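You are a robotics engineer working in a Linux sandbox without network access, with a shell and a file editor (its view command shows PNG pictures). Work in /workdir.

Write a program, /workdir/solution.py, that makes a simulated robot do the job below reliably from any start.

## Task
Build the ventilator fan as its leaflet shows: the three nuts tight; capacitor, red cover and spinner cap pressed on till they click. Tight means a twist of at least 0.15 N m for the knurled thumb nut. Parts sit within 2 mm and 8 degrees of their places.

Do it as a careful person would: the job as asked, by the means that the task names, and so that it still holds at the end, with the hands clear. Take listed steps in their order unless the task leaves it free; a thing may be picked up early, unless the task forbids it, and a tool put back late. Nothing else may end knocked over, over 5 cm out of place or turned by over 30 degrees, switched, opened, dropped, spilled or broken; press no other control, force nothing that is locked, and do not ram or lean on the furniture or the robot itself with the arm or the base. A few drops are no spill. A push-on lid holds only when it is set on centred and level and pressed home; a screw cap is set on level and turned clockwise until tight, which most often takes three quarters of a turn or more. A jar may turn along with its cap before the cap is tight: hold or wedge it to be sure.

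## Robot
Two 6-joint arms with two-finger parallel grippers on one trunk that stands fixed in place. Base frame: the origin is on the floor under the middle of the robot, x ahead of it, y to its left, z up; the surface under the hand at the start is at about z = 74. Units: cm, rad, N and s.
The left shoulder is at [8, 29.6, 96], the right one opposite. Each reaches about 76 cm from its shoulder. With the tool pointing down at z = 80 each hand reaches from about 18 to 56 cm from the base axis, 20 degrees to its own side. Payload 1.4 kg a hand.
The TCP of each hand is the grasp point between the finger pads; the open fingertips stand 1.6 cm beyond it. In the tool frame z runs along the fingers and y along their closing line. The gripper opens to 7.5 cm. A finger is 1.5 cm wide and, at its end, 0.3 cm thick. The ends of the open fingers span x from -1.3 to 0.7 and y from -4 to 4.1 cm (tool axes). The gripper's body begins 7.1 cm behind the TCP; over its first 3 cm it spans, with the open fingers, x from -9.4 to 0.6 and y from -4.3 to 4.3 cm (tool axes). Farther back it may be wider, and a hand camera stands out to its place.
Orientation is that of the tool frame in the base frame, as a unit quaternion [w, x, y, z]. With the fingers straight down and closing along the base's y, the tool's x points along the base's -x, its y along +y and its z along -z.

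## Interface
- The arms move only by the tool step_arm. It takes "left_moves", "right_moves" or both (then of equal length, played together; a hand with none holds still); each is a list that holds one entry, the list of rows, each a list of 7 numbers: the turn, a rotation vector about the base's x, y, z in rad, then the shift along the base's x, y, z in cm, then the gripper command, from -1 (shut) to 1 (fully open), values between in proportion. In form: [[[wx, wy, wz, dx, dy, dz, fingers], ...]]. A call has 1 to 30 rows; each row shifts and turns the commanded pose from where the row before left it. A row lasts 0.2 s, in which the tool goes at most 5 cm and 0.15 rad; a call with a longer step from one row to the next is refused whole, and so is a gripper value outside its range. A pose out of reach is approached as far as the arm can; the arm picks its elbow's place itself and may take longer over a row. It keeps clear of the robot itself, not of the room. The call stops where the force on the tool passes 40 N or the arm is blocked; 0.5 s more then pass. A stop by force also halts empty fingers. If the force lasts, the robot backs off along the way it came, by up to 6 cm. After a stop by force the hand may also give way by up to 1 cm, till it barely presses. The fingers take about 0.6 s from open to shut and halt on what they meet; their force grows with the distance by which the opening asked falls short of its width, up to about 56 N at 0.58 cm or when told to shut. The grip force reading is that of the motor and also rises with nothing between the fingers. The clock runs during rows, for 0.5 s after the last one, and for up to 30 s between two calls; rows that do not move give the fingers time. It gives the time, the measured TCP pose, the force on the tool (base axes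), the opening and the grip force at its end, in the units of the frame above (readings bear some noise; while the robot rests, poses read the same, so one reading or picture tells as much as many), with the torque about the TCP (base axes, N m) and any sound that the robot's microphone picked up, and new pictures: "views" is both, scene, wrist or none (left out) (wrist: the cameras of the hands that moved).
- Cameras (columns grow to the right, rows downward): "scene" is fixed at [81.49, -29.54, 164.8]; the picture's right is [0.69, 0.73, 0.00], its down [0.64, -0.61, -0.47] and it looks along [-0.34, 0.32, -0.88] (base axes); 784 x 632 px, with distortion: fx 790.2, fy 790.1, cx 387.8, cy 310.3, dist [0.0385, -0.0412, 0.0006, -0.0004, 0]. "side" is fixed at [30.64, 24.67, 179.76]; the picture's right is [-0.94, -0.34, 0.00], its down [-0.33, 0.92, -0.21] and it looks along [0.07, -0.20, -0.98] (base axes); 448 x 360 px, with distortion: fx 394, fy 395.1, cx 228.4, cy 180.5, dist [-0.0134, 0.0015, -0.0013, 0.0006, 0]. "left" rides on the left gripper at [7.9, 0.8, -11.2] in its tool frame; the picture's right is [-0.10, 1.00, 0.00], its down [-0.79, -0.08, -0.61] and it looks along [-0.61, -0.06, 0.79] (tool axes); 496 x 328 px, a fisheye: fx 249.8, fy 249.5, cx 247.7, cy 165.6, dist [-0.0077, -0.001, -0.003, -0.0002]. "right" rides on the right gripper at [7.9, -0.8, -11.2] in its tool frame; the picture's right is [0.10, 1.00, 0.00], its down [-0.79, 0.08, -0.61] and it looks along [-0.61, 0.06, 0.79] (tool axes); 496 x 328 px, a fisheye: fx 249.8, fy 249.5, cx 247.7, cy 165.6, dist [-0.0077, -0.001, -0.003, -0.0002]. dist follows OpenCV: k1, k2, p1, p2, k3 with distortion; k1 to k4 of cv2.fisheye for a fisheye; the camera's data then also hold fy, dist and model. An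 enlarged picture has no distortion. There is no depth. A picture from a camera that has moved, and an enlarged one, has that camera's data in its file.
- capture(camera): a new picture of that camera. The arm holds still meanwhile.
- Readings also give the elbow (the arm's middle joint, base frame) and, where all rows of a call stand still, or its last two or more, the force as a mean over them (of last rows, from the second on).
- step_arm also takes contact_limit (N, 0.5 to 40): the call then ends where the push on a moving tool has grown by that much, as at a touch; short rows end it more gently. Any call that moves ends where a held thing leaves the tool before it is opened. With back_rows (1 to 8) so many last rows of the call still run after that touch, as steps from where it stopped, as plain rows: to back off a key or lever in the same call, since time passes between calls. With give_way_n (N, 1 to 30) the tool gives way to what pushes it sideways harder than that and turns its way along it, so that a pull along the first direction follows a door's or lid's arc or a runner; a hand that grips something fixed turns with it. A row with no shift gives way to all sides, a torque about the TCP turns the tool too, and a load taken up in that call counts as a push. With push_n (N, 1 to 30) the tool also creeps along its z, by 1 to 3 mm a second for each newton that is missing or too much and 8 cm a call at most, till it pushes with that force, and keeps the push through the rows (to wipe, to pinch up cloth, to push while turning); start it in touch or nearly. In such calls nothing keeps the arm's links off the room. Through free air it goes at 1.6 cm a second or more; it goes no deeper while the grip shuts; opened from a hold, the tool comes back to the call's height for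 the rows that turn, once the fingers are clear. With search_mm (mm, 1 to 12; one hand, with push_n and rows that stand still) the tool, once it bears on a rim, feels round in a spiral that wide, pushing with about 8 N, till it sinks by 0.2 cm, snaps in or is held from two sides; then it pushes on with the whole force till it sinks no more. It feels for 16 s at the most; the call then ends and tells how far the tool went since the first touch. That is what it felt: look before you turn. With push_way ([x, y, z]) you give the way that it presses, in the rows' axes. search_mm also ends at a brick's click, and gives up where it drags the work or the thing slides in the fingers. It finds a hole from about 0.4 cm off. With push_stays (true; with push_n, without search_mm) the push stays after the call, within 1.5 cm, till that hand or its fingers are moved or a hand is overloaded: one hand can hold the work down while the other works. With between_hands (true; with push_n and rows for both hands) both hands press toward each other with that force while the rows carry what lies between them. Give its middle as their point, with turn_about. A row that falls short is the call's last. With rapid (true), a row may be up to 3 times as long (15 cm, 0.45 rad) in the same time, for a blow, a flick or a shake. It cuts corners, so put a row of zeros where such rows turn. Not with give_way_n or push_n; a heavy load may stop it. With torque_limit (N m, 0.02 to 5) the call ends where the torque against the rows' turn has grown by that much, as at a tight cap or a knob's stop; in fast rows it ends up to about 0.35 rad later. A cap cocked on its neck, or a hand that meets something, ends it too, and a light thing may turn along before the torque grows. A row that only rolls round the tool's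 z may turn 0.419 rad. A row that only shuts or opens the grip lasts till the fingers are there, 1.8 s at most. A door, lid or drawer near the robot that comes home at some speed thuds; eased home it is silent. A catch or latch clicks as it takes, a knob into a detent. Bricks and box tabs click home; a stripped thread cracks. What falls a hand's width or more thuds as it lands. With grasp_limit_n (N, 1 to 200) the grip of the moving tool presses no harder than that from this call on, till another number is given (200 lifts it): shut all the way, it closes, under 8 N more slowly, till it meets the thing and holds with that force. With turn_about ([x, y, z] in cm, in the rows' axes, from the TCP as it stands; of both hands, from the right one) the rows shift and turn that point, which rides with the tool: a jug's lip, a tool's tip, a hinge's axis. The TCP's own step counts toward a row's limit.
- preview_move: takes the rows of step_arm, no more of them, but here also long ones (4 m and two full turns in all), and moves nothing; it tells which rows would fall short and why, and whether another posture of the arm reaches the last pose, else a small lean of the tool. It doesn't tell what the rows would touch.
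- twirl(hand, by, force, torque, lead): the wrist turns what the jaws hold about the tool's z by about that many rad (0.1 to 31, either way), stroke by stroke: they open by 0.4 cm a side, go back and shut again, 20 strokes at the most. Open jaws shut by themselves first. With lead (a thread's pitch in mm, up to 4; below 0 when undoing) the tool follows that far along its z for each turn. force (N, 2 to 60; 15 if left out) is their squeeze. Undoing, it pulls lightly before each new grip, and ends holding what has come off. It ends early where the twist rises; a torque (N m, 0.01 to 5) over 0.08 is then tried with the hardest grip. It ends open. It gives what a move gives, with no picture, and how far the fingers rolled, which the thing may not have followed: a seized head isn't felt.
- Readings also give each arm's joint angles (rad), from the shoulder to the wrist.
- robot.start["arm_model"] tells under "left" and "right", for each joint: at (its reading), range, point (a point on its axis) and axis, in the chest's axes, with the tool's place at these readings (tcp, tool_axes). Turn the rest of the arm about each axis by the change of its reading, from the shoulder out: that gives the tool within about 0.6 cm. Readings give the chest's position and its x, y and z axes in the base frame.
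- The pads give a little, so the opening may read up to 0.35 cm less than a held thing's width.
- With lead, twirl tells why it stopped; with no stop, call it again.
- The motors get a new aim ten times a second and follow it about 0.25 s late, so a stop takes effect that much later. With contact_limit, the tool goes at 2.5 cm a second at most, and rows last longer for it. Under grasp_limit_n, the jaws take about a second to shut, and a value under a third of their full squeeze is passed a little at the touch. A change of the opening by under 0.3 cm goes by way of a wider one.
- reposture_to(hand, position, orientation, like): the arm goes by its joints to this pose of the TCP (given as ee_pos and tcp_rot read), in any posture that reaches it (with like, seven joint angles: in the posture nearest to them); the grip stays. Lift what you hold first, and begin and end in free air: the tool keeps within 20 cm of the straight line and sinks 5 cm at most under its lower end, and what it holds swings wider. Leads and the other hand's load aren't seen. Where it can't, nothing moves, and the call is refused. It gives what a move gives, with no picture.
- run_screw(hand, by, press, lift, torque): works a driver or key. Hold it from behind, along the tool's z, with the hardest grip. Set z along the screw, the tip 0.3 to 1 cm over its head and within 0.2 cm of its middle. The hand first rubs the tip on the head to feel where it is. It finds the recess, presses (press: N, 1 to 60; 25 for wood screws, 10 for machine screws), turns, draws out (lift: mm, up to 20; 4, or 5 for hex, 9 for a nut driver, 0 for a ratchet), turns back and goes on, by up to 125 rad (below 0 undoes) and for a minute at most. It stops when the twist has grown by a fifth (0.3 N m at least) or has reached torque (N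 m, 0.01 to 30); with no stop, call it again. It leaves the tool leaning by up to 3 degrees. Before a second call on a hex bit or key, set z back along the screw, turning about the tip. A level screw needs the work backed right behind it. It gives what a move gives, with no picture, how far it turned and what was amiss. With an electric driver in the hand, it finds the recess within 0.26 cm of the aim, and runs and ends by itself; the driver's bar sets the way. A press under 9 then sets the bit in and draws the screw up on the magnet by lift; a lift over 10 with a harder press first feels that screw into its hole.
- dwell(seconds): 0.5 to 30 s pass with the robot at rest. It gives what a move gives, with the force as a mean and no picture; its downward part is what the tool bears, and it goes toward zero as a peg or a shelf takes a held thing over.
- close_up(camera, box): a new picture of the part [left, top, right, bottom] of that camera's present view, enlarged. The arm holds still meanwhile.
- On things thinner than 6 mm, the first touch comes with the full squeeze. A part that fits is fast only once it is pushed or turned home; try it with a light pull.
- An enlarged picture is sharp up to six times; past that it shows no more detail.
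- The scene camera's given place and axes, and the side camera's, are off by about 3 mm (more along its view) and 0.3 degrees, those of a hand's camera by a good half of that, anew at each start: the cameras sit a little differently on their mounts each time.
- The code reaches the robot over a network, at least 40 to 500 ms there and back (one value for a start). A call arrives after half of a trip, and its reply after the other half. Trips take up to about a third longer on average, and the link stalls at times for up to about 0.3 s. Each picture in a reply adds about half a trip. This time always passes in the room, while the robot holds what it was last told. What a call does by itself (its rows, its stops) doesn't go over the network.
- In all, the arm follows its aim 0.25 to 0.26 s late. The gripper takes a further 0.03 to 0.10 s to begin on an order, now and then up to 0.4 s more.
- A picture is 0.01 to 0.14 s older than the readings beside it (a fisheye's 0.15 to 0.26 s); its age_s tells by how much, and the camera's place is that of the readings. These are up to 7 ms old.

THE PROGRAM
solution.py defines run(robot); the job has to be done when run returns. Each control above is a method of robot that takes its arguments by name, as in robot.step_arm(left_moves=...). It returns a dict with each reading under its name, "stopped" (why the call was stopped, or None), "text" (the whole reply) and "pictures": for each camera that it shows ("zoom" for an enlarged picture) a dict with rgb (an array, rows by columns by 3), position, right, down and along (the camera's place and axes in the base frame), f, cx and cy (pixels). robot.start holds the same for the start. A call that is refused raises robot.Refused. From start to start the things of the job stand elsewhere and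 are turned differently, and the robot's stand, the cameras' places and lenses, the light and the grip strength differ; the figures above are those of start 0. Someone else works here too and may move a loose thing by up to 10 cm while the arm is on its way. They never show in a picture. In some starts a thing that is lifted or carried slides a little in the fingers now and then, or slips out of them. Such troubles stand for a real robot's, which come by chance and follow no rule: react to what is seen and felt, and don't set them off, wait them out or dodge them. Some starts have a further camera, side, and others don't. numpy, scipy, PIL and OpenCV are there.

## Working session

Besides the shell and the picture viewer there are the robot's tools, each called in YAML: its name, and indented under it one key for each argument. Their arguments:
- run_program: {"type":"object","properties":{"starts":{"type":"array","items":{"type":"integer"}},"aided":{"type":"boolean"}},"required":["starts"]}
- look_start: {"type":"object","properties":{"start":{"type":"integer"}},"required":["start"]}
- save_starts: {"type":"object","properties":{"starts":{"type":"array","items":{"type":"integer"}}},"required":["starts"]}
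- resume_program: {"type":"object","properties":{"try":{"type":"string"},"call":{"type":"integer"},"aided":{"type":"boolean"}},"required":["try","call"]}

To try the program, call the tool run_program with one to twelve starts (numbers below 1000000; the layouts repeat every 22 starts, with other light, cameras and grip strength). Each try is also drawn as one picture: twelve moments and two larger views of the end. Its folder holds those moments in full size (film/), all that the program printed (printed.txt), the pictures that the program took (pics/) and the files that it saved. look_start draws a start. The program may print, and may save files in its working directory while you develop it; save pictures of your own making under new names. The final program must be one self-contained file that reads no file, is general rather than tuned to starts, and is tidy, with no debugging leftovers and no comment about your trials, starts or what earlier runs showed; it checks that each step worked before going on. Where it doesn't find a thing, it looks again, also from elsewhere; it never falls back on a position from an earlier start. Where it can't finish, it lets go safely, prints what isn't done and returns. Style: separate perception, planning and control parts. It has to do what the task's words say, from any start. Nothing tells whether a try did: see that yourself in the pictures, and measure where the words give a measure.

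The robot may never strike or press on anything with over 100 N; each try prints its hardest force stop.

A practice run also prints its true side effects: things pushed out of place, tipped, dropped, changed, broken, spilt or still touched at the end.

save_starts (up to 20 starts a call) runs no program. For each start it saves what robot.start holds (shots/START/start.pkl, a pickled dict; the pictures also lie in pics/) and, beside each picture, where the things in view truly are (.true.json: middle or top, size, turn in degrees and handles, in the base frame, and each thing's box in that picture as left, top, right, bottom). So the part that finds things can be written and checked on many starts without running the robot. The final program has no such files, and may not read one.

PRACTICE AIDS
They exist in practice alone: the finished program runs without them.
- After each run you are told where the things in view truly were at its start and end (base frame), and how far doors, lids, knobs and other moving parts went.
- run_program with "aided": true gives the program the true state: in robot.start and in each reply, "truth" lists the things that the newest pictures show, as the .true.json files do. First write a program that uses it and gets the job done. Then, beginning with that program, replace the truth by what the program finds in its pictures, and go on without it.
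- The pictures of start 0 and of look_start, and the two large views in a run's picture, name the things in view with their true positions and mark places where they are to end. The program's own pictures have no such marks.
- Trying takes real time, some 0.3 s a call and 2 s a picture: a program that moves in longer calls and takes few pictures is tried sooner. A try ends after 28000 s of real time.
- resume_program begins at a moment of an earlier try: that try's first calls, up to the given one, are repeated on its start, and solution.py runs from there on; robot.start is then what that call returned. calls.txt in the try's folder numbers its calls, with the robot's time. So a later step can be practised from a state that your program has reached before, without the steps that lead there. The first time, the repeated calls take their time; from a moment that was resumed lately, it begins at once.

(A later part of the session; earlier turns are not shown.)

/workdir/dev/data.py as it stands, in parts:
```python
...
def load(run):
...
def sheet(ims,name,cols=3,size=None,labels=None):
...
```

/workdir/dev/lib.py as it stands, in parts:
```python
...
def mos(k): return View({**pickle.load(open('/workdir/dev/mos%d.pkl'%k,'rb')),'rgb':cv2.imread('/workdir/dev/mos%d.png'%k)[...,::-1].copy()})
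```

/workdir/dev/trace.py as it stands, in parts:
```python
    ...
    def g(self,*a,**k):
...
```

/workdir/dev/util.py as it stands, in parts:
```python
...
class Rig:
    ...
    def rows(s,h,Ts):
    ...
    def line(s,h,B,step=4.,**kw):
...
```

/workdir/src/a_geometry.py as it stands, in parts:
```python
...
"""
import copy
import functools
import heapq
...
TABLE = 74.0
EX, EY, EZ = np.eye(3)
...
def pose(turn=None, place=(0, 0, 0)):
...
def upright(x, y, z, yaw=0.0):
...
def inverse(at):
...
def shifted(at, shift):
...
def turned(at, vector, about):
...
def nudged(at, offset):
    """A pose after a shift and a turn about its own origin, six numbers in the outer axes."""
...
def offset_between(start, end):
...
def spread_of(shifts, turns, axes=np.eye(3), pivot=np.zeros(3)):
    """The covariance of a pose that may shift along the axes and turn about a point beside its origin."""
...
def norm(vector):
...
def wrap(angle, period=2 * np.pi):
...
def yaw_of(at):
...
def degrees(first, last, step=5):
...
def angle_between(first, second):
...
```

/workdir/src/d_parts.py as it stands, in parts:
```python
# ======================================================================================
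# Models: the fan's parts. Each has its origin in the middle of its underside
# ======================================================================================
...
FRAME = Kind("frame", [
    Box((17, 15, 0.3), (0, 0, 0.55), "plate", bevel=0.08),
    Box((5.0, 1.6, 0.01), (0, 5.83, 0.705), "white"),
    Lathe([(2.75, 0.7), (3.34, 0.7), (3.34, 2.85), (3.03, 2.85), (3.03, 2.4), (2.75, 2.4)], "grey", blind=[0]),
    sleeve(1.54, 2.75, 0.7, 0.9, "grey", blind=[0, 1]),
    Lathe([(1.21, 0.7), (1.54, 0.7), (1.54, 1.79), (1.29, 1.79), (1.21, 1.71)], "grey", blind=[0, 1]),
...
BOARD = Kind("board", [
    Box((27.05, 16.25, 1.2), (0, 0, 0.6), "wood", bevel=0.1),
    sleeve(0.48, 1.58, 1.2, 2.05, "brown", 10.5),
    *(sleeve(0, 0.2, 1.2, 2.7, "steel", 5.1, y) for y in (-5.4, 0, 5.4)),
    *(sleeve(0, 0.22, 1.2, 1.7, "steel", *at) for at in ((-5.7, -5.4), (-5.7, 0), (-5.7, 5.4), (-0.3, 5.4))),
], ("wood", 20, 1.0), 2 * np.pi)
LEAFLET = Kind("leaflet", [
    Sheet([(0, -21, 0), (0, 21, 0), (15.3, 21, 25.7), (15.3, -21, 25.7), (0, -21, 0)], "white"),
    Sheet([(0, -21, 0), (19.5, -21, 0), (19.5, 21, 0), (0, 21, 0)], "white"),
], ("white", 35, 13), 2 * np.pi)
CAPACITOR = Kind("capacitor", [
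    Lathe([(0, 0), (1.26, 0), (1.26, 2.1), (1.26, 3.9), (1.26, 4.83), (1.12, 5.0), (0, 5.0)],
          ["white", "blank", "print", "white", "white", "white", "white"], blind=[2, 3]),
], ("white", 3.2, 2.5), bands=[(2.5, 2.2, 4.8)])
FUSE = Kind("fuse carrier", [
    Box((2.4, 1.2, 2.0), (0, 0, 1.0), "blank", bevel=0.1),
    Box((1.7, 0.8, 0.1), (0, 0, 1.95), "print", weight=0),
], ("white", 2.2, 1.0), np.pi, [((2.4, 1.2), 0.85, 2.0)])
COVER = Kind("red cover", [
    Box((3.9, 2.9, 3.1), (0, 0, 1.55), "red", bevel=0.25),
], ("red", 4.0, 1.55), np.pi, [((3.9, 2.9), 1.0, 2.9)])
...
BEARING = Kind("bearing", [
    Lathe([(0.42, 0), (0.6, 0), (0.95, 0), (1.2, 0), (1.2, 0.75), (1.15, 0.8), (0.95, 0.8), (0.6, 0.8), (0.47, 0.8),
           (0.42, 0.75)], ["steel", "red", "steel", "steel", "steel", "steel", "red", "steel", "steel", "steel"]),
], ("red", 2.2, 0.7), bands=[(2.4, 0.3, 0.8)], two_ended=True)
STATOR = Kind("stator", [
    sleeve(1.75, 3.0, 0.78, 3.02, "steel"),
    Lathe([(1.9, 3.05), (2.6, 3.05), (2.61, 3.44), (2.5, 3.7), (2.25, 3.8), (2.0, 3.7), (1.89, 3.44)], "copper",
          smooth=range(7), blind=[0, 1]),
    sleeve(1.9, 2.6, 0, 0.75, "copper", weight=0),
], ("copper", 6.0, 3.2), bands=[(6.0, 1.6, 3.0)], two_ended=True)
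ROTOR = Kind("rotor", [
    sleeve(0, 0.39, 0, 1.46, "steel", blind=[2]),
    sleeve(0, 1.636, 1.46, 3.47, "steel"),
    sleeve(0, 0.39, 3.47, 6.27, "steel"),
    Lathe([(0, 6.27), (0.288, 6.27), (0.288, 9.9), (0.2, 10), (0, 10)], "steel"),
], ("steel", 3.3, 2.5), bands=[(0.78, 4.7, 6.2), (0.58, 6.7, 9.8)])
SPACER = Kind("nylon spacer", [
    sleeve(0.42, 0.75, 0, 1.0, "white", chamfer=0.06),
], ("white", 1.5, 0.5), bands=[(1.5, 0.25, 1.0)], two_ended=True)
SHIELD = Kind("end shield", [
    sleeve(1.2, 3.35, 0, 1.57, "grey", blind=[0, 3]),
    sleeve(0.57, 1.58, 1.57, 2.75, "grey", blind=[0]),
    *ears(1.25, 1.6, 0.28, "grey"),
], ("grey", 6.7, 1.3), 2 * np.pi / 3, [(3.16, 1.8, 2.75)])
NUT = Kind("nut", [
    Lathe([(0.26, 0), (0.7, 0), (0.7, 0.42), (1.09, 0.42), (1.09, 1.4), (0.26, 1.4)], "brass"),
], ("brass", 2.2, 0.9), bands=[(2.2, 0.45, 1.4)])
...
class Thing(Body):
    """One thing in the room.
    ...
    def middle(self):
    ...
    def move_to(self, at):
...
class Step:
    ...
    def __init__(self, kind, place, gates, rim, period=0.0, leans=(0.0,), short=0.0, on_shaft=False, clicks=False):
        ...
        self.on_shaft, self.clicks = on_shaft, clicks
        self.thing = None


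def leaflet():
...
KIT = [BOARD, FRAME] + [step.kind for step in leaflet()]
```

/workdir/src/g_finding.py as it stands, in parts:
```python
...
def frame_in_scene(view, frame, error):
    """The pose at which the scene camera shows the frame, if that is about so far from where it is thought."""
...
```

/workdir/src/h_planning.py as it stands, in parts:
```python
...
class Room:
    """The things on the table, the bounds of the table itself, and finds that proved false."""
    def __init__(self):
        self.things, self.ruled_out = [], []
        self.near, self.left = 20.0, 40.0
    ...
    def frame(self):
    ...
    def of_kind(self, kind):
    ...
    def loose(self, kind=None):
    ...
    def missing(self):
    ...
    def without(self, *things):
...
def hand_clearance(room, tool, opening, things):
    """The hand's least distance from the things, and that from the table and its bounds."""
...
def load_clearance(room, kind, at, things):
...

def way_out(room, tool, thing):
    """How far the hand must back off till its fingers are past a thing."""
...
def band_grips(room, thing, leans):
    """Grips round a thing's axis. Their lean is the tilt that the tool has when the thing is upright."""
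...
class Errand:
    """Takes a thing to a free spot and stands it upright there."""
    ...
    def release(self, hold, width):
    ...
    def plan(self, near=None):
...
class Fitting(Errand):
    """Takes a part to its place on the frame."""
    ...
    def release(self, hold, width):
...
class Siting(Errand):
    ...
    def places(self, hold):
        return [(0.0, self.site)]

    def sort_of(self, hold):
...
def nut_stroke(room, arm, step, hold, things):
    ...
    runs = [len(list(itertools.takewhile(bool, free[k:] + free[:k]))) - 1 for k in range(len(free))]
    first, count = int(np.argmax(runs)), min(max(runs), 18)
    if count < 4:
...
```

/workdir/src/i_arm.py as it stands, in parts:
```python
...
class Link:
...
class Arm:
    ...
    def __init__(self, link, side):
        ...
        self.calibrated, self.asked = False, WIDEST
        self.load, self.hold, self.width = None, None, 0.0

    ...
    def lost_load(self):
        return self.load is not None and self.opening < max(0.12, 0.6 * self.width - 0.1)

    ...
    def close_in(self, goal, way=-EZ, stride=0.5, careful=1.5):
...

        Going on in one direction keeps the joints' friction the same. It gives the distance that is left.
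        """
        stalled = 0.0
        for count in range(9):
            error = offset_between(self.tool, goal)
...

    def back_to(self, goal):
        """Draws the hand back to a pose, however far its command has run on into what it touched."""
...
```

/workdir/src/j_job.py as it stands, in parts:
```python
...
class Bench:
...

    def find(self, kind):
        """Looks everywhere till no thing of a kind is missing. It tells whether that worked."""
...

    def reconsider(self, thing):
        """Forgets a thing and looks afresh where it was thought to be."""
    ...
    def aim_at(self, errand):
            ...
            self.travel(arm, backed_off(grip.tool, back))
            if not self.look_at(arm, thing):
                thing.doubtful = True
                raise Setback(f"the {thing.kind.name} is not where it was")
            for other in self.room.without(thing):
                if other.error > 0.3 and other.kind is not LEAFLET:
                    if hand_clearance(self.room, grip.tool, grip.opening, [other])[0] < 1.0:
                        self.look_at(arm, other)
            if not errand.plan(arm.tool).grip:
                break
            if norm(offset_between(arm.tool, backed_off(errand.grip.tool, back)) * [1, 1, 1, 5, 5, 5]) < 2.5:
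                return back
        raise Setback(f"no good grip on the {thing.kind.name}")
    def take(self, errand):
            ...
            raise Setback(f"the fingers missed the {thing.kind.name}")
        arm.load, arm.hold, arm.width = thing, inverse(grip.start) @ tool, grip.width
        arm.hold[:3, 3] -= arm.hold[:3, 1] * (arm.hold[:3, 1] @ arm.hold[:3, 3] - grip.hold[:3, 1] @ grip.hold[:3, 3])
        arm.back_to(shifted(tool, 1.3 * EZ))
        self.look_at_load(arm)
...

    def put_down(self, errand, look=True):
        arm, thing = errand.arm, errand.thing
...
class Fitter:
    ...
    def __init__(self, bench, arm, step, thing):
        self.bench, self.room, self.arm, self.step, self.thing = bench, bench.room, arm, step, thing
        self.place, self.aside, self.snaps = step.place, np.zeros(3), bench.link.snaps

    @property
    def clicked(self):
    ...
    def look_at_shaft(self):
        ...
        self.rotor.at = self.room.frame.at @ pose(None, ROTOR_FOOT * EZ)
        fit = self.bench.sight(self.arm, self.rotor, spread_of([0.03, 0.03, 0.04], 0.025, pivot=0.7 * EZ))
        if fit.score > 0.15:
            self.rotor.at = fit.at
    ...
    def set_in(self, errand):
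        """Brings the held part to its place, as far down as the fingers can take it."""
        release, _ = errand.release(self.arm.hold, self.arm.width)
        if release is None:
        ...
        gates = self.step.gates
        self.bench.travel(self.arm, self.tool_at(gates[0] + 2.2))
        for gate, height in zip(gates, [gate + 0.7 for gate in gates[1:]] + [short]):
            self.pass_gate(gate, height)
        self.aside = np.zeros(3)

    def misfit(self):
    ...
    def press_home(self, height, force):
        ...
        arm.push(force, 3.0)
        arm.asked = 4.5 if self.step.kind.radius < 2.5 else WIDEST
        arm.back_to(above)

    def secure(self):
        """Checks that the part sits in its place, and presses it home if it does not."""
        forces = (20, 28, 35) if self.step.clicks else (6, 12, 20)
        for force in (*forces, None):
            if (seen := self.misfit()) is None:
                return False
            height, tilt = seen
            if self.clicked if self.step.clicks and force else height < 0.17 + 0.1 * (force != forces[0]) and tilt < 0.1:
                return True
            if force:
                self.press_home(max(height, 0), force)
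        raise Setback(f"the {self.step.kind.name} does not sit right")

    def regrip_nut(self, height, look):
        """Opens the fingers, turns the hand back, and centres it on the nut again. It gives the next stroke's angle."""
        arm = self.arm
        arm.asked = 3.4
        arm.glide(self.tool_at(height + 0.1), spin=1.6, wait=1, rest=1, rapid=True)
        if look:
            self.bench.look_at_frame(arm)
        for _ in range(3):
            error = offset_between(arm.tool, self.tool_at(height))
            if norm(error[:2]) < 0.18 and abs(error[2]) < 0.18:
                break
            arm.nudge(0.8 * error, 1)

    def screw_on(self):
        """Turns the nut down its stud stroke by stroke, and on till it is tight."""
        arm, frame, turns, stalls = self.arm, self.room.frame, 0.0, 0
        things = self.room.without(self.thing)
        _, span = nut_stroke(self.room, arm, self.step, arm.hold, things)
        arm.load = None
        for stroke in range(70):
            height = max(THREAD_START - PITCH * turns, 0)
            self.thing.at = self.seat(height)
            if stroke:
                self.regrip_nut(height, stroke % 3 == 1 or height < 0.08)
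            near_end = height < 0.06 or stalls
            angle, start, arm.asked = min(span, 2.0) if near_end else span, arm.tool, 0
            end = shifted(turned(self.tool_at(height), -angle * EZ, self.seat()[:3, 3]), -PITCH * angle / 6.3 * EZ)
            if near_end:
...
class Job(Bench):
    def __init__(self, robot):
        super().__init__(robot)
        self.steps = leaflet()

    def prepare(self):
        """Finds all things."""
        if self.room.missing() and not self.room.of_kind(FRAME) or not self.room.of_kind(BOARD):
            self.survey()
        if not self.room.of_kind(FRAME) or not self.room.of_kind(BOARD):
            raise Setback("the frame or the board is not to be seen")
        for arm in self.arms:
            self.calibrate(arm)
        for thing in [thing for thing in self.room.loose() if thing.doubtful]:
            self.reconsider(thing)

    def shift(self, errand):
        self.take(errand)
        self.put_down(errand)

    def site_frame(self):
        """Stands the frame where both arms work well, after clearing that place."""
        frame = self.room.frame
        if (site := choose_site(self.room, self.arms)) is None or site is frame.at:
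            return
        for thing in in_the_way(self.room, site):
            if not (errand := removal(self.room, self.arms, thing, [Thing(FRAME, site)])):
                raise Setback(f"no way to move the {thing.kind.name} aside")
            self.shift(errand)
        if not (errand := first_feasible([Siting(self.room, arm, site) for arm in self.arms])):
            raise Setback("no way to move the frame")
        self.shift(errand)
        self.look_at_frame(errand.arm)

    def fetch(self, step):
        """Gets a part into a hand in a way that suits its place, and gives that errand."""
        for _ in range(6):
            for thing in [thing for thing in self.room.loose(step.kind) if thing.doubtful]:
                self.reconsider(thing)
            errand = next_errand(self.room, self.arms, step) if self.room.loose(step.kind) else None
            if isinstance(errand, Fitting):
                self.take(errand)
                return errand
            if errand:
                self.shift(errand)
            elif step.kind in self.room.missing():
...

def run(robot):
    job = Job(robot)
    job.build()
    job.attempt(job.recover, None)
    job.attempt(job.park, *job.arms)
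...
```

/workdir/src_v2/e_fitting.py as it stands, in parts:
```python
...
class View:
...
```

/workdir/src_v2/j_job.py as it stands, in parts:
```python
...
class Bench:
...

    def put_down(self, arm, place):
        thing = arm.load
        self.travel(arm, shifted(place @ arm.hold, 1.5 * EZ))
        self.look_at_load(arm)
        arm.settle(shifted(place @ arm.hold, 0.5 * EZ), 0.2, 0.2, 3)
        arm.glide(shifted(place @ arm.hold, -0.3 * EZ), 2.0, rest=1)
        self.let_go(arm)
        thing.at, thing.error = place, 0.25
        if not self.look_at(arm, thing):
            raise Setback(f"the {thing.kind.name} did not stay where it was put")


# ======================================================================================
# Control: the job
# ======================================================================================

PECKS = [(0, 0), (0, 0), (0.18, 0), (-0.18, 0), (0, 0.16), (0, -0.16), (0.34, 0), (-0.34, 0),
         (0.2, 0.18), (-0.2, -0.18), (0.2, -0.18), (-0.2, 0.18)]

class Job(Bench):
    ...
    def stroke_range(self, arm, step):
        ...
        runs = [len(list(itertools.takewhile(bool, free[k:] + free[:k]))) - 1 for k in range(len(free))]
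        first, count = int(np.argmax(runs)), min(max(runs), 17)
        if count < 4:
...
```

```bash
cd /workdir; python - <<'E'
def sub(path, old, new, count=1):
    s=open(path).read(); assert old in s,(path,old); open(path,'w').write(s.replace(old,new,count))
def between(path, a, b, new):
    s=open(path).read(); i=s.index(a); j=s.index(b,i) if b else len(s); open(path,'w').write(s[:i]+new+s[j:])
p='src/i_arm.py'
between(p,'        stalled = 0.0\n','    def back_to','''        idle, before = 0, np.inf
        for count in range(9):
            error = offset_between(self.tool, goal)
            left = error[:3] @ way
            idle, before = idle + (left > before - 0.08), left
            if count and left < 0.1 or idle > 2:
                break
            advance = left - careful if left > careful + stride else left / max(np.ceil(left / stride - 0.2), 1)
            gain = 0.7 if count else 0.9
            if self.nudge(np.r_[gain * (error[:3] - left * way) + advance * way, gain * error[3:] * (count < 2)]):
                return
        self.aim = self.linkage.tool(self.joints_for(goal))

''')
sub(p,"        Going on in one direction keeps the joints' friction the same. It gives the distance that is left.\n","        Going on in one direction keeps the joints' friction the same.\n")
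sub(p,'self.load, self.hold, self.width = None, None, 0.0','self.load, self.hold, self.grip = None, None, None')
sub(p,'0.6 * self.width - 0.1','0.6 * self.grip.width - 0.1')
p='src/h_planning.py'
sub(p,'min(max(runs), 18)','min(max(runs), 17)')
sub(p,'''        return [(0.0, self.site)]
''','''        return [(10 * abs(yaw), self.site @ upright(0, 0, 0, yaw)) for yaw in (0, 0.06, -0.06)]
''')
sub(p,'''def way_out(''','''def way_up(room, thing):
    """How far a thing must rise till it is off any peg or holder."""
    return next((rise for rise in (1.3, 2.2) if load_clearance(
        room, thing.kind, shifted(thing.at, (rise - 0.7) * EZ), room.without(thing)) > 0.1), 3.0)


def way_out(''')
sub('src/d_parts.py','        self.thing = None\n','        self.fitter, self.done = None, False\n')
p='src/j_job.py'
between(p,'            if not self.look_at(arm, thing):\n                thing.doubtful','            if not errand.plan(arm.tool)','''            for other in self.room.without(thing):
                if other.error > 0.3 and other.kind is not LEAFLET:
                    if hand_clearance(self.room, grip.tool, grip.opening, [other])[0] < 1.0:
                        self.look_at(arm, other)
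            if not self.look_at(arm, thing):
                thing.doubtful = True
                raise Setback(f"the {thing.kind.name} is not where it was")
''')
sub(p,'arm.load, arm.hold, arm.width = thing, inverse(grip.start) @ tool, grip.width','arm.load, arm.hold, arm.grip = thing, inverse(grip.start) @ tool, grip')
sub(p,'arm.back_to(shifted(tool, 1.3 * EZ))','arm.back_to(shifted(tool, way_up(self.room, thing) * EZ))')
between(p,'    def put_down','# ======================================================================================\n# Control: fitting','''    def put_down(self, arm, place):
        """Puts the held thing down at a place or, with none, where it was taken from."""
        thing, place = arm.load, arm.grip.start if place is None else place
        self.travel(arm, shifted(place @ arm.hold, 2 * EZ))
        with contextlib.suppress(Setback):
            self.look_at_load(arm)
        arm.close_in(shifted(place @ arm.hold, 0.4 * EZ), careful=0.5)
        arm.glide(shifted(place @ arm.hold, -0.3 * EZ), 2.0, rest=1)
        self.let_go(arm)
        thing.at, thing.error = place, 0.3
        thing.doubtful = not self.look_at(arm, thing)

    def shift(self, errand):
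        self.take(errand)
        self.put_down(errand.arm, errand.release(errand.arm.hold, errand.grip.width)[0])


''')
sub('src/a_geometry.py','import copy\n','import contextlib\nimport copy\n')
sub(p,'''        self.place, self.aside, self.snaps = step.place, np.zeros(3), bench.link.snaps
''','''        self.place, self.aside, self.snaps = step.place, np.zeros(3), bench.link.snaps
        self.arrived, self.entered, self.turns = False, False, 0.0
''')
sub(p,'''        fit = self.bench.sight(self.arm, self.rotor, spread_of([0.03, 0.03, 0.04], 0.025, pivot=0.7 * EZ))
''','''        play = 0.008 if any(part.kind is SHIELD for part in self.room.frame.fitted) else 0.025
        fit = self.bench.sight(self.arm, self.rotor, spread_of([0.03, 0.03, 0.04], play, pivot=0.7 * EZ))
''')
sub(p,'errand.release(self.arm.hold, self.arm.width)','errand.release(self.arm.hold, errand.grip.width)')
sub(p,'''gates[0] + 2.2))
''','''gates[0] + 2.2))
        self.arrived = True
''')
sub(p,'''            self.pass_gate(gate, height)
        self.aside = np.zeros(3)
''','''            self.pass_gate(gate, height)
        self.aside, self.entered = np.zeros(3), True
''')
sub(p,'''        arm.asked = 4.5 if self.step.kind.radius < 2.5 else WIDEST
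''','')
between(p,'    def secure','# ======================================================================================\n# Control: the job','''    def secure(self):
        """Presses the part home till it sits. It tells whether the part is seen in its place at all."""
        forces = (20, 28, 35) if self.step.clicks else (6, 12, 20)
        for presses in range(len(forces) + 1):
            if (seen := self.misfit()) is None:
                return False
            height, tilt = seen
            sits = height < 0.17 + 0.06 * presses and tilt < 0.1 + 0.02 * presses
            if self.clicked or sits and (not self.step.clicks or presses == len(forces)):
                return True
            if presses < len(forces):
                self.press_home(max(height, 0), forces[presses])
        raise Setback(f"the {self.step.kind.name} does not sit right")

    @property
    def nut_height(self):
        return max(THREAD_START - PITCH * self.turns, 0)

    def regrip_nut(self, look):
        """Opens the fingers, turns the hand back and centres it on the nut again."""
        arm = self.arm
        arm.asked = 3.4
        arm.glide(self.tool_at(self.nut_height + 0.1), spin=1.6, wait=1, rest=1, rapid=True)
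        if look:
            self.bench.look_at_frame(arm)
        for _ in range(3):
            error = offset_between(arm.tool, self.tool_at(self.nut_height))
            if norm(error[:2]) < 0.18 and abs(error[2]) < 0.18:
                break
            arm.nudge(0.8 * error, 1)

    def turn_nut(self, angle, pressing):
        """Grips the nut and turns it clockwise. It tells whether the twist stopped that."""
        arm, start = self.arm, self.arm.tool
        end = turned(self.tool_at(self.nut_height - PITCH * angle / (2 * np.pi)), -angle * EZ, self.seat()[:3, 3])
        arm.asked = 0
        if pressing:
            stopped = arm.glide(end, spin=0.6, wait=1, rest=1, torque_limit=TIGHT, push_n=6, push_way=[0, 0, -1])
            arm.ease_off()
        else:
            stopped = arm.glide(end, spin=1.4, wait=1, rest=1, torque_limit=TIGHT, rapid=True)
        self.turns += (wrap(yaw_of(start @ inverse(arm.tool)) - 2) + 2) / (2 * np.pi)
        return bool(stopped)

    def screw_on(self):
        """Turns the nut down its stud stroke by stroke till it is tight. It tells whether the nut is there at all."""
        arm, stalls = self.arm, 0
        hold = pose(tool_turn(yaw_of(arm.hold @ pose(DOWN))), (FINGERTIP + 0.5) * EZ)
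        start, span = nut_stroke(self.room, arm, self.step, hold, self.room.without(self.thing))
        if arm.load is None:
            if start is None:
                raise Setback("no room to turn the nut")
            self.place, arm.hold, arm.asked = inverse(self.room.frame.at) @ start, hold, 3.4
            self.bench.travel(arm, self.tool_at(3))
            self.bench.look_at_frame(arm)
            arm.close_in(self.tool_at(self.nut_height))
        arm.load, span = None, max(span, 0.7)
        for stroke in range(90):
            self.thing.at, turns = self.seat(self.nut_height), self.turns
            pressing = self.nut_height < 0.06 or stalls > 0
            if stroke:
                arm.hold = hold
                self.regrip_nut(stroke % 3 == 1 or pressing)
            stalls = stalls + 1 if self.turn_nut(min(span, 2.0) if pressing else span, pressing) else 0
            there = abs(arm.opening - 2.1) < 0.25
            if not there or stalls >= 2 and self.turns - turns < 0.13 or self.turns > 11:
                break
        tool = arm.tool
        arm.set_fingers(3.4)
        self.bench.withdraw(arm, tool, self.thing)
        if there and stalls < 2:
            raise Setback("the nut does not get tight")
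        return there

    def finish(self):
        """Makes the part fast and leaves it. It tells whether the part is seen or felt in its place."""
        if self.step.kind is NUT:
            return self.screw_on()
        if self.arm.load:
            self.bench.let_go(self.arm)
        else:
            self.bench.travel(self.arm, self.tool_at(self.step.gates[0] + 3))
        return self.secure()


''')
between(p,'    def prepare','def run(robot)','''    def prepare(self):
        """Finds all things."""
        if {FRAME, BOARD} & set(self.room.missing()):
            self.survey()
        if {FRAME, BOARD} & set(self.room.missing()):
            raise Setback("the frame or the board is not to be seen")
        for arm in self.arms:
            self.calibrate(arm)
        self.clear_doubts()
        self.sweep(KIT)

    def clear_doubts(self, kind=None):
        for thing in self.room.loose(kind):
            if thing.doubtful:
                self.reconsider(thing)

    def site_frame(self):
        """Stands the frame where both arms work well, after clearing that place."""
        if (site := choose_site(self.room, self.arms)) is None or site is self.room.frame.at:
            return
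        self.clear_doubts()
        for thing in in_the_way(self.room, site):
            if not (errand := removal(self.room, self.arms, thing, [Thing(FRAME, site)])):
                raise Setback(f"no way to move the {thing.kind.name} aside")
            self.shift(errand)
        if not (errand := first_feasible([Siting(self.room, arm, site) for arm in self.arms])):
            raise Setback("no way to move the frame")
        self.shift(errand)

    def fetch(self, step):
        """Gets a part into a hand in a way that suits its place, and gives that errand."""
        for _ in range(6):
            self.clear_doubts(step.kind)
            errand = next_errand(self.room, self.arms, step) if self.room.loose(step.kind) else None
            if isinstance(errand, Fitting):
                self.take(errand)
                return errand
            if errand:
                self.shift(errand)
            elif step.kind in self.room.missing():
                self.find(step.kind)
            else:
                for thing in self.room.loose(step.kind):
                    thing.doubtful = True
                raise Setback(f"no way to take the {step.kind.name}")
        raise Setback(f"the {step.kind.name} does not come to lie well")

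    def bring(self, step):
        """Fetches a part and sets it in. One that slips out right over its place may have fallen into it."""
        errand = self.fetch(step)
        arm, fitter = errand.arm, Fitter(self, errand.arm, step, errand.thing)
        try:
            fitter.set_in(errand)
        except Setback:
            if not (arm.lost_load and fitter.arrived):
                raise
            arm.load, arm.asked, fitter.aside = None, arm.grip.opening, np.zeros(3)
            arm.back_to(fitter.tool_at(step.gates[0] + 3))
        self.room.frame.fitted.append(errand.thing)
        step.fitter = fitter

    def fit(self, step):
        if not step.fitter:
            self.bring(step)
        if not step.fitter.finish():
            thing = step.fitter.thing
            self.room.things.remove(thing)
            count = len(self.room.of_kind(step.kind))
            self.survey()
            if len(self.room.of_kind(step.kind)) > count or step.kind is NUT or not step.fitter.entered:
                self.room.frame.fitted.remove(thing)
                step.fitter = None
                raise Setback(f"the {step.kind.name} is not in its place")
            self.room.things.append(thing)
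        step.done = True

    def find_frame(self, lost):
        frames = self.room.of_kind(FRAME)
        if frames and frames[0].fitted:
            if lost:
                self.park(*self.arms)
                if (at := frame_in_scene(self.link.scene(), frames[0], 5)) is not None:
                    frames[0].move_to(at)
                    frames[0].error = 0.8
        elif not frames or lost or frames[0].doubtful and frames[0].misses:
            self.room.things = self.room.without(*frames)
            self.survey()
            if FRAME in self.room.missing():
                raise Setback("the frame is not to be seen")

    def recover(self, setback):
        """Gets the hands clear and empty again, and makes sure of the frame."""
        for arm in self.arms:
            if arm.lost_load:
                self.room.things.remove(arm.load)
                self.room.last_missed, arm.load = arm.tool[:3, 3], None
            if arm.tool[2, 3] < TABLE + 15 and (q := raised(arm, arm.tool, TABLE + 16)) is not None:
                arm.back_to(arm.calibration.tool(q))
            if arm.load and arm.load.kind in (FRAME, ROTOR):
                self.put_down(arm, None)
            elif arm.load:
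                self.put_down(arm, Errand(self.room, arm, arm.load).release(arm.hold, arm.grip.width)[0])
        self.find_frame(isinstance(setback, FrameLost))

    def attempt(self, work, *arguments, tries=6):
        """Does a piece of work, and after a setback does it again. It tells whether it got done."""
        for _ in range(tries):
            try:
                if self.setback:
                    self.recover(self.setback)
                self.setback = None
                work(*arguments)
                return True
            except Setback as setback:
                print(f"Setback: {setback}.")
                self.setback = setback
        return False

    def build(self):
        if self.attempt(self.prepare):
            self.attempt(self.site_frame)
            for step in self.steps:
                if not self.attempt(self.fit, step, tries=8):
                    break
        self.attempt(self.park, *self.arms)
        return [step.kind.name for step in self.steps if not step.done]


''')
between(p,'def run(robot)',None,'''def run(robot):
    undone = Job(robot).build()
    print("Not done: " + ", ".join(undone) + "." if undone else "The fan is built.")
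''')
sub(p,'        self.steps = leaflet()\n','        self.steps, self.setback = leaflet(), None\n')
between(p,'    def find(self, kind)','    def reconsider','''    def sweep(self, kinds):
        """Searches the whole table with the hands' cameras till nothing of these kinds is missing."""
        for point in sorted(SEARCH_POINTS, key=lambda point: norm(point - self.room.last_missed)):
            if set(kinds) & set(self.room.missing()):
                self.search(point)

    def find(self, kind):
        count = len(self.room.of_kind(kind))
        self.survey()
        if len(self.room.of_kind(kind)) == count:
            self.sweep([kind])
        if len(self.room.of_kind(kind)) == count:
            self.room.ruled_out.clear()
            raise Setback(f"the {kind.name} is not to be found")

''')
sub('src/h_planning.py','self.things, self.ruled_out = [], []','self.things, self.ruled_out, self.last_missed = [], [], np.array([70, 10, TABLE])')
E
cat > dev/mock.py <<'E'
exec(open('/workdir/dev/lib.py').read())
import traceback
KN={k.name:k for k in KIT+[LEAFLET]}
class Mock:
    class Refused(Exception): pass
    def __init__(s,k):
        s.start=pickle.load(open(f'/workdir/shots/{k}/start.pkl','rb'));s.t=0;s.calls=0;s.pics=0;s.worst=[]
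        s.L={h:Linkage(h,s.start['chest position']) for h in SIDES};s.q={h:np.delete(s.start[h+'_joint angles'],2) for h in SIDES};s.cmd={h:s.L[h].tool(s.q[h]) for h in SIDES};s.w={h:7.5 for h in SIDES};s.job=None;s.want=0;s.stop=False;s.ctx=''
    def step_arm(s,**k):
        h='left' if 'left_moves' in k else 'right';rows=k[h+'_moves'][0];assert 1<=len(rows)<=30;m=3 if k.get('rapid') else 1;arm=[a for a in s.job.arms if a.side==h][0]
        stopped=None
        if 'torque_limit' in k and s.fitter.turns>6.8: rows=rows[:2];stopped='torque'
        for r in rows:
            r=np.array(r);assert norm(r[:3])<=.15*m+1e-9 and norm(r[3:6])<=5*m,(r,s.ctx)
            s.cmd[h]=nudged(s.cmd[h],np.r_[r[3:6],r[:3]]);q=s.L[h].joints(s.cmd[h])
            if q is None or limit_margin(q)<-.01: s.worst.append('LIMIT %s %s'%(s.ctx,q))
            if q is not None: s.q[h]=q
            s.w[h]=(r[6]+1)/2*7.5 if r[6]>-1 else s.want-.1
            if s.travelling:
                c=min(hand_clearance(s.job.room,arm.calibration.tool(s.q[h]),min(s.w[h],7.5),s.job.room.without(arm.load)))
                if c<0: s.worst.append('HIT %s %.1f'%(s.ctx,c))
        s.t+=len(rows)*.2+.8;s.calls+=1
        return {'t':s.t,'stopped':stopped,'text':'heard: snap' if k.get('push_n',0)>10 else '',h+'_joint angles':np.insert(s.q[h],2,0),h+'_gripper_width':s.w[h],h+'_ee_pos':s.cmd[h][:3,3],h+'_mean force':np.zeros(3)}
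    travelling=False
def layout(k):
    if os.path.exists(f'/workdir/dev/found{k}.pkl'): T=[Thing(KN[n],at) for n,at in pickle.load(open(f'/workdir/dev/found{k}.pkl','rb'))]
    return T
def simulate(k,verbose):
    R=Mock(k);job=Job(R);R.job=job;log=[];t0=time.process_time()
    def pic(n=1): R.pics+=n;R.t+=.6*n
    def look_at(arm,thing,again=False): pic();thing.error=.25;thing.rival=None;return True
    def survey():
        job.park(*job.arms);pic(10)
        if not job.room.things: job.room.things=layout(k);job.room.left=job.room.of_kind(BOARD)[0].middle[1]+25.5
    job.look_at=look_at;job.survey=survey;job.look_at_load=lambda arm:(job.in_view(arm),pic());job.sight=lambda arm,t,s:(pic(),Fit(t.at,.5,1,s))[1];job.sweep=lambda k:None
    job.reconsider=lambda t:setattr(t,'doubtful',False)
    take=job.take
    def take2(e):
        R.ctx=e.thing.kind.name;aim=job.aim_at
        def aim2(e): r=aim(e);R.want=e.grip.width;return r
        job.aim_at=aim2
        try: take(e)
        finally: job.aim_at=aim
        log.append('%s%s%s'%({'Fitting':'','Errand':'UP:','Relaying':'RELAY:','Siting':'SITE:'}[type(e).__name__],e.thing.kind.name.split()[-1][:3],e.arm.side[0].upper())+('%d'%np.degrees(angle_between(e.grip.tool[:3,2],-EZ)) if e.grip.tool[2,2]>-.99 else '')+('(%.1f)'%e.cost if e.cost>3.5 else '')+(str(e.site[:2,3].round(0)) if isinstance(e,Siting) else ''))
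    job.take=take2
    trav=job.travel
    def trav2(arm,tool):
        R.travelling=True
        try: trav(arm,tool)
        finally: R.travelling=False
    job.travel=trav2
    so=Fitter.screw_on
    def so2(f):
        R.fitter=f;c=R.calls;r=so(f);log.append('[%d]'%(R.calls-c));return r
    Fitter.screw_on=so2
    have=[t.kind for t in layout(k)];skip=[]
    for st in job.steps:
        if st.kind in have: have.remove(st.kind)
        else: skip.append(st)
    job.steps=[s for s in job.steps if s not in skip]
    if any(s.kind is ROTOR for s in skip): job.steps=[s for s in job.steps if not s.on_shaft]
    undone=job.build();Fitter.screw_on=so
    print(k,'t%d calls %d pics %d cpu %d'%(R.t,R.calls,R.pics,time.process_time()-t0),'UNDONE %s'%undone[:1] if undone else '',' '.join(log),list(dict.fromkeys(w[:40] for w in R.worst))[:4] or '',flush=True)
if __name__=='__main__':
    for k in sys.argv[1:]:
        try: simulate(int(k),0)
        except Exception: print(k,traceback.format_exc()[-900:])
E
export OPENBLAS_NUM_THREADS=1; (timeout 500 python dev/mock.py 0 > /tmp/o1 & timeout 500 python dev/mock.py 4 > /tmp/o2; wait); cat /tmp/o1 /tmp/o2
```

```text
Setback: the nut does not come to lie well.
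Setback: the nut does not come to lie well.
Setback: the nut does not come to lie well.
Setback: the nut does not come to lie well.
Setback: the nut does not come to lie well.
Setback: the nut does not come to lie well.
Setback: the nut does not come to lie well.
Setback: the nut does not come to lie well.
0 t1520 calls 834 pics 294 cpu 98 UNDONE ['nut'] UP:beaR SITE:fraL[31.  0.] capL carR covR tubL tubL tubL beaL(3.5) staR rotL34 spaL beaR shiR UP:nutL UP:nutL UP:nutL UP:nutL UP:nutL UP:nutL UP:nutL UP:nutL UP:nutL UP:nutL UP:nutL UP:nutL UP:nutL UP:nutL UP:nutL UP:nutL UP:nutL UP:nutL UP:nutL UP:nutL UP:nutL UP:nutL UP:nutL UP:nutL UP:nutL UP:nutL UP:nutL UP:nutL UP:nutL UP:nutL UP:nutL UP:nutL UP:nutL UP:nutL UP:nutL UP:nutL UP:nutL UP:nutL UP:nutL UP:nutL UP:nutL UP:nutL UP:nutL UP:nutL UP:nutL UP:nutL UP:nutL UP:nutL 
4 t1326 calls 575 pics 192 cpu 25  SITE:fraR[31. -4.] UP:capL19 capL carL covR tubR tubR tubR beaL(3.9) staR rotL44 spaR beaL UP:shiR20 shiR nutR [43] UP:nutL nutR(7.1) [114] nutL [43] colL UP:proR39 proR capL ['HIT  -0.4', 'HIT  -0.7', 'HIT frame -0.4']
```

```bash
cd /workdir; export OPENBLAS_NUM_THREADS=1; cat > /tmp/site.py <<'E'
exec(open('/workdir/dev/mock.py').read().split("if __name__")[0])
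R=Mock(0);job=Job(R)
def table(x,y,yaw):
    room=Room();room.left=45;fr=Thing(FRAME,upright(x,y,TABLE,np.radians(yaw)));room.things=[fr];out=[]
    for st in leaflet():
        th=Thing(st.kind,upright(30,25,TABLE));s=''
        for arm in job.arms:
            f=Fitting(room,arm,th,st);G=list(band_grips(room,th,[0.]));G=G if st.period else G[::36]
            if st.kind is SHIELD: G=G[:12:3]
            if st.kind is NUT: s+='%d/'%np.degrees(nut_stroke(room,arm,st,G[0].hold,room.things)[1])
            else: s+='%.1f/'%min(f.release(g.hold,g.width)[1] for g in G)
        if st.kind in(NUT,FUSE,COVER,BEARING,CAPACITOR,STATOR,SHIELD,SPACER): out.append(st.kind.name.split()[-1][:3]+s[:-1])
        room.things.append(Thing(st.kind,fr.at@st.place))
    print(x,y,yaw,' '.join(out))
for yaw in range(-180,180,30): table(31,0,yaw)
for p in ((35,0),(31,6),(35,8),(28,0)): table(*p,-90)
E
python /tmp/site.py
```

```text
31 0 -180 cap0.0/0.0 car1.4/1.4 cov0.3/0.2 bea2.5/2.5 sta1.0/1.1 spa1.4/1.4 bea0.7/0.7 shi0.5/0.5 nut90/170 nut59/0 nut170/149
31 0 -150 cap0.0/0.0 carinf/inf covinf/inf bea2.5/2.5 sta1.1/1.1 spa1.5/1.4 bea0.7/0.7 shi0.5/0.5 nut59/100 nut100/59 nut170/170
31 0 -120 cap0.0/0.0 carinf/inf covinf/inf bea2.5/2.5 sta1.1/1.0 spa1.4/1.4 bea0.7/0.7 shi0.5/0.5 nut0/59 nut170/90 nut149/170
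31 0 -90 cap0.0/0.0 car1.4/1.4 cov0.3/0.3 bea2.5/2.5 sta1.0/1.0 spa1.4/1.4 bea0.7/0.7 shi0.5/0.5 nut0/0 nut170/119 nut119/170
31 0 -60 cap0.1/0.1 car1.3/1.3 cov0.2/0.2 bea2.5/2.5 sta1.0/1.1 spa1.4/1.4 bea0.7/0.7 shi0.5/0.5 nut59/0 nut170/149 nut90/170
31 0 -30 cap0.1/0.1 car1.4/1.4 cov0.2/0.2 bea2.5/2.5 sta1.1/1.1 spa1.4/1.4 bea0.7/0.7 shi0.5/0.5 nut100/59 nut170/170 nut59/100
31 0 0 cap0.0/0.0 car1.5/1.4 cov0.3/0.3 bea2.5/2.5 sta1.1/1.0 spa1.4/1.4 bea0.7/0.7 shi0.5/0.5 nut170/90 nut149/170 nut0/59
31 0 30 cap0.0/0.0 car1.4/1.3 cov0.2/0.2 bea2.5/2.5 sta1.0/1.0 spa1.4/1.4 bea0.7/0.7 shi0.5/0.5 nut170/119 nut119/170 nut0/0
31 0 60 cap0.0/0.0 car1.3/1.3 cov0.2/0.2 bea2.5/2.5 sta1.0/1.1 spa1.4/1.4 bea0.7/0.7 shi0.5/0.5 nut170/149 nut90/170 nut59/0
31 0 90 cap0.1/0.0 car1.4/1.5 cov0.3/0.3 bea2.5/2.5 sta1.1/1.1 spa1.4/1.4 bea0.7/0.7 shi0.5/0.5 nut170/170 nut59/100 nut100/59
31 0 120 cap0.0/0.0 car1.4/1.4 cov0.2/0.2 bea2.5/2.5 sta1.1/1.0 spa1.4/1.4 bea0.7/0.7 shi0.5/0.5 nut149/170 nut0/59 nut170/90
31 0 150 cap0.0/0.0 car1.7/1.3 cov0.5/0.1 bea2.5/2.5 sta1.0/1.0 spa1.4/1.5 bea0.7/0.7 shi0.5/0.5 nut119/170 nut0/0 nut170/119
35 0 -90 cap0.0/0.0 car1.4/1.5 cov0.3/0.3 bea2.5/2.5 sta1.0/1.0 spa1.5/1.4 bea0.7/0.7 shi0.5/0.5 nut70/70 nut170/130 nut130/170
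31 6 -90 cap0.0/0.0 car1.4/1.4 cov0.3/0.3 bea2.5/2.5 sta1.0/1.0 spa1.4/1.4 bea0.7/0.7 shi0.5/0.5 nut0/0 nut170/119 nut130/59
35 8 -90 cap0.0/0.4 car1.4/1.4 cov0.3/0.3 bea2.5/2.6 sta1.0/1.4 spa1.4/1.7 bea0.7/1.0 shi0.5/0.8 nut70/70 nut170/119 nut140/0
28 0 -90 cap0.1/0.1 carinf/inf covinf/inf bea2.5/2.5 sta1.0/1.0 spa1.5/1.4 bea0.7/0.7 shi0.5/0.5 nut0/0 nut170/119 nut119/170
```

```bash
cd /workdir; export OPENBLAS_NUM_THREADS=1; cat > /tmp/v.py <<'E'
exec(open('/workdir/dev/lib.py').read())
ims=[]
for k in (0,7):
    v=mos(k);im=v.rgb.copy()
    for x in (10,15,20,25):
        for z,c in((74,(255,0,0)),):
            p=v.project(np.array([[x,y,z] for y in (-50,50)]));cv2.line(im,tuple(p[0].astype(int).tolist()),tuple(p[1].astype(int).tolist()),c,2)
    ims.append(im)
sheet(ims,'near',2,640)
E
python /tmp/v.py
```

```text
(no output)
```

View /workdir/v/near.jpg

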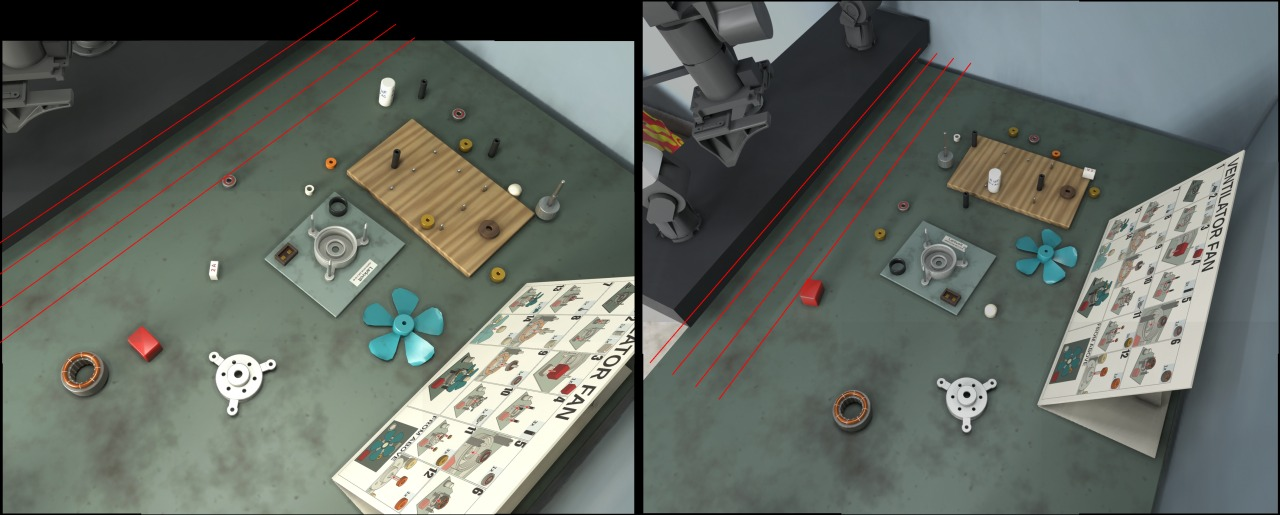

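```bash
cd /workdir; export OPENBLAS_NUM_THREADS=1; cat > /tmp/v.py <<'E'
exec(open('/workdir/dev/lib.py').read())
v=mos(7);s=v.size[0]/640
P=lambda x,y:np.array([(x-640)*s,y*s])
for z in (74,78,82,86,90):
    print(z,'base',v.at_height(P(858,43),z),'rbase',v.at_height(P(672,228),z),'topfront',v.at_height(P(676,302),z),v.at_height(P(928,19),z),'bottomfront',v.at_height(P(690,327),z),v.at_height(P(930,40),z))
print(v.eye)
im=v.rgb[:1300,:1000];sheet([im],'near',1,700)
E
python /tmp/v.py
```

```text
74 base [-6.59 45.04 74.  ] rbase [ -7.39 -25.8   74.  ] topfront [  5.52 -38.76  74.  ] [ 5.41 63.55 74.  ] bottomfront [ 11.41 -41.65  74.  ] [10.56 54.73 74.  ]
78 base [-2.83 40.1  78.  ] rbase [ -3.59 -27.39  78.  ] topfront [  8.7  -39.74  78.  ] [ 8.6  57.74 78.  ] bottomfront [ 14.32 -42.49  78.  ] [13.51 49.33 78.  ]
82 base [ 0.93 35.17 82.  ] rbase [  0.2  -28.98  82.  ] topfront [ 11.89 -40.72  82.  ] [11.79 51.93 82.  ] bottomfront [ 17.22 -43.33  82.  ] [16.46 43.93 82.  ]
86 base [ 4.68 30.23 86.  ] rbase [  4.   -30.57  86.  ] topfront [ 15.07 -41.69  86.  ] [14.98 46.11 86.  ] bottomfront [ 20.13 -44.17  86.  ] [19.4  38.54 86.  ]
90 base [ 8.44 25.29 90.  ] rbase [  7.8  -32.16  90.  ] topfront [ 18.26 -42.67  90.  ] [18.17 40.3  90.  ] bottomfront [ 23.04 -45.01  90.  ] [22.35 33.14 90.  ]
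[ 72.9  -59.43 158.62]
```

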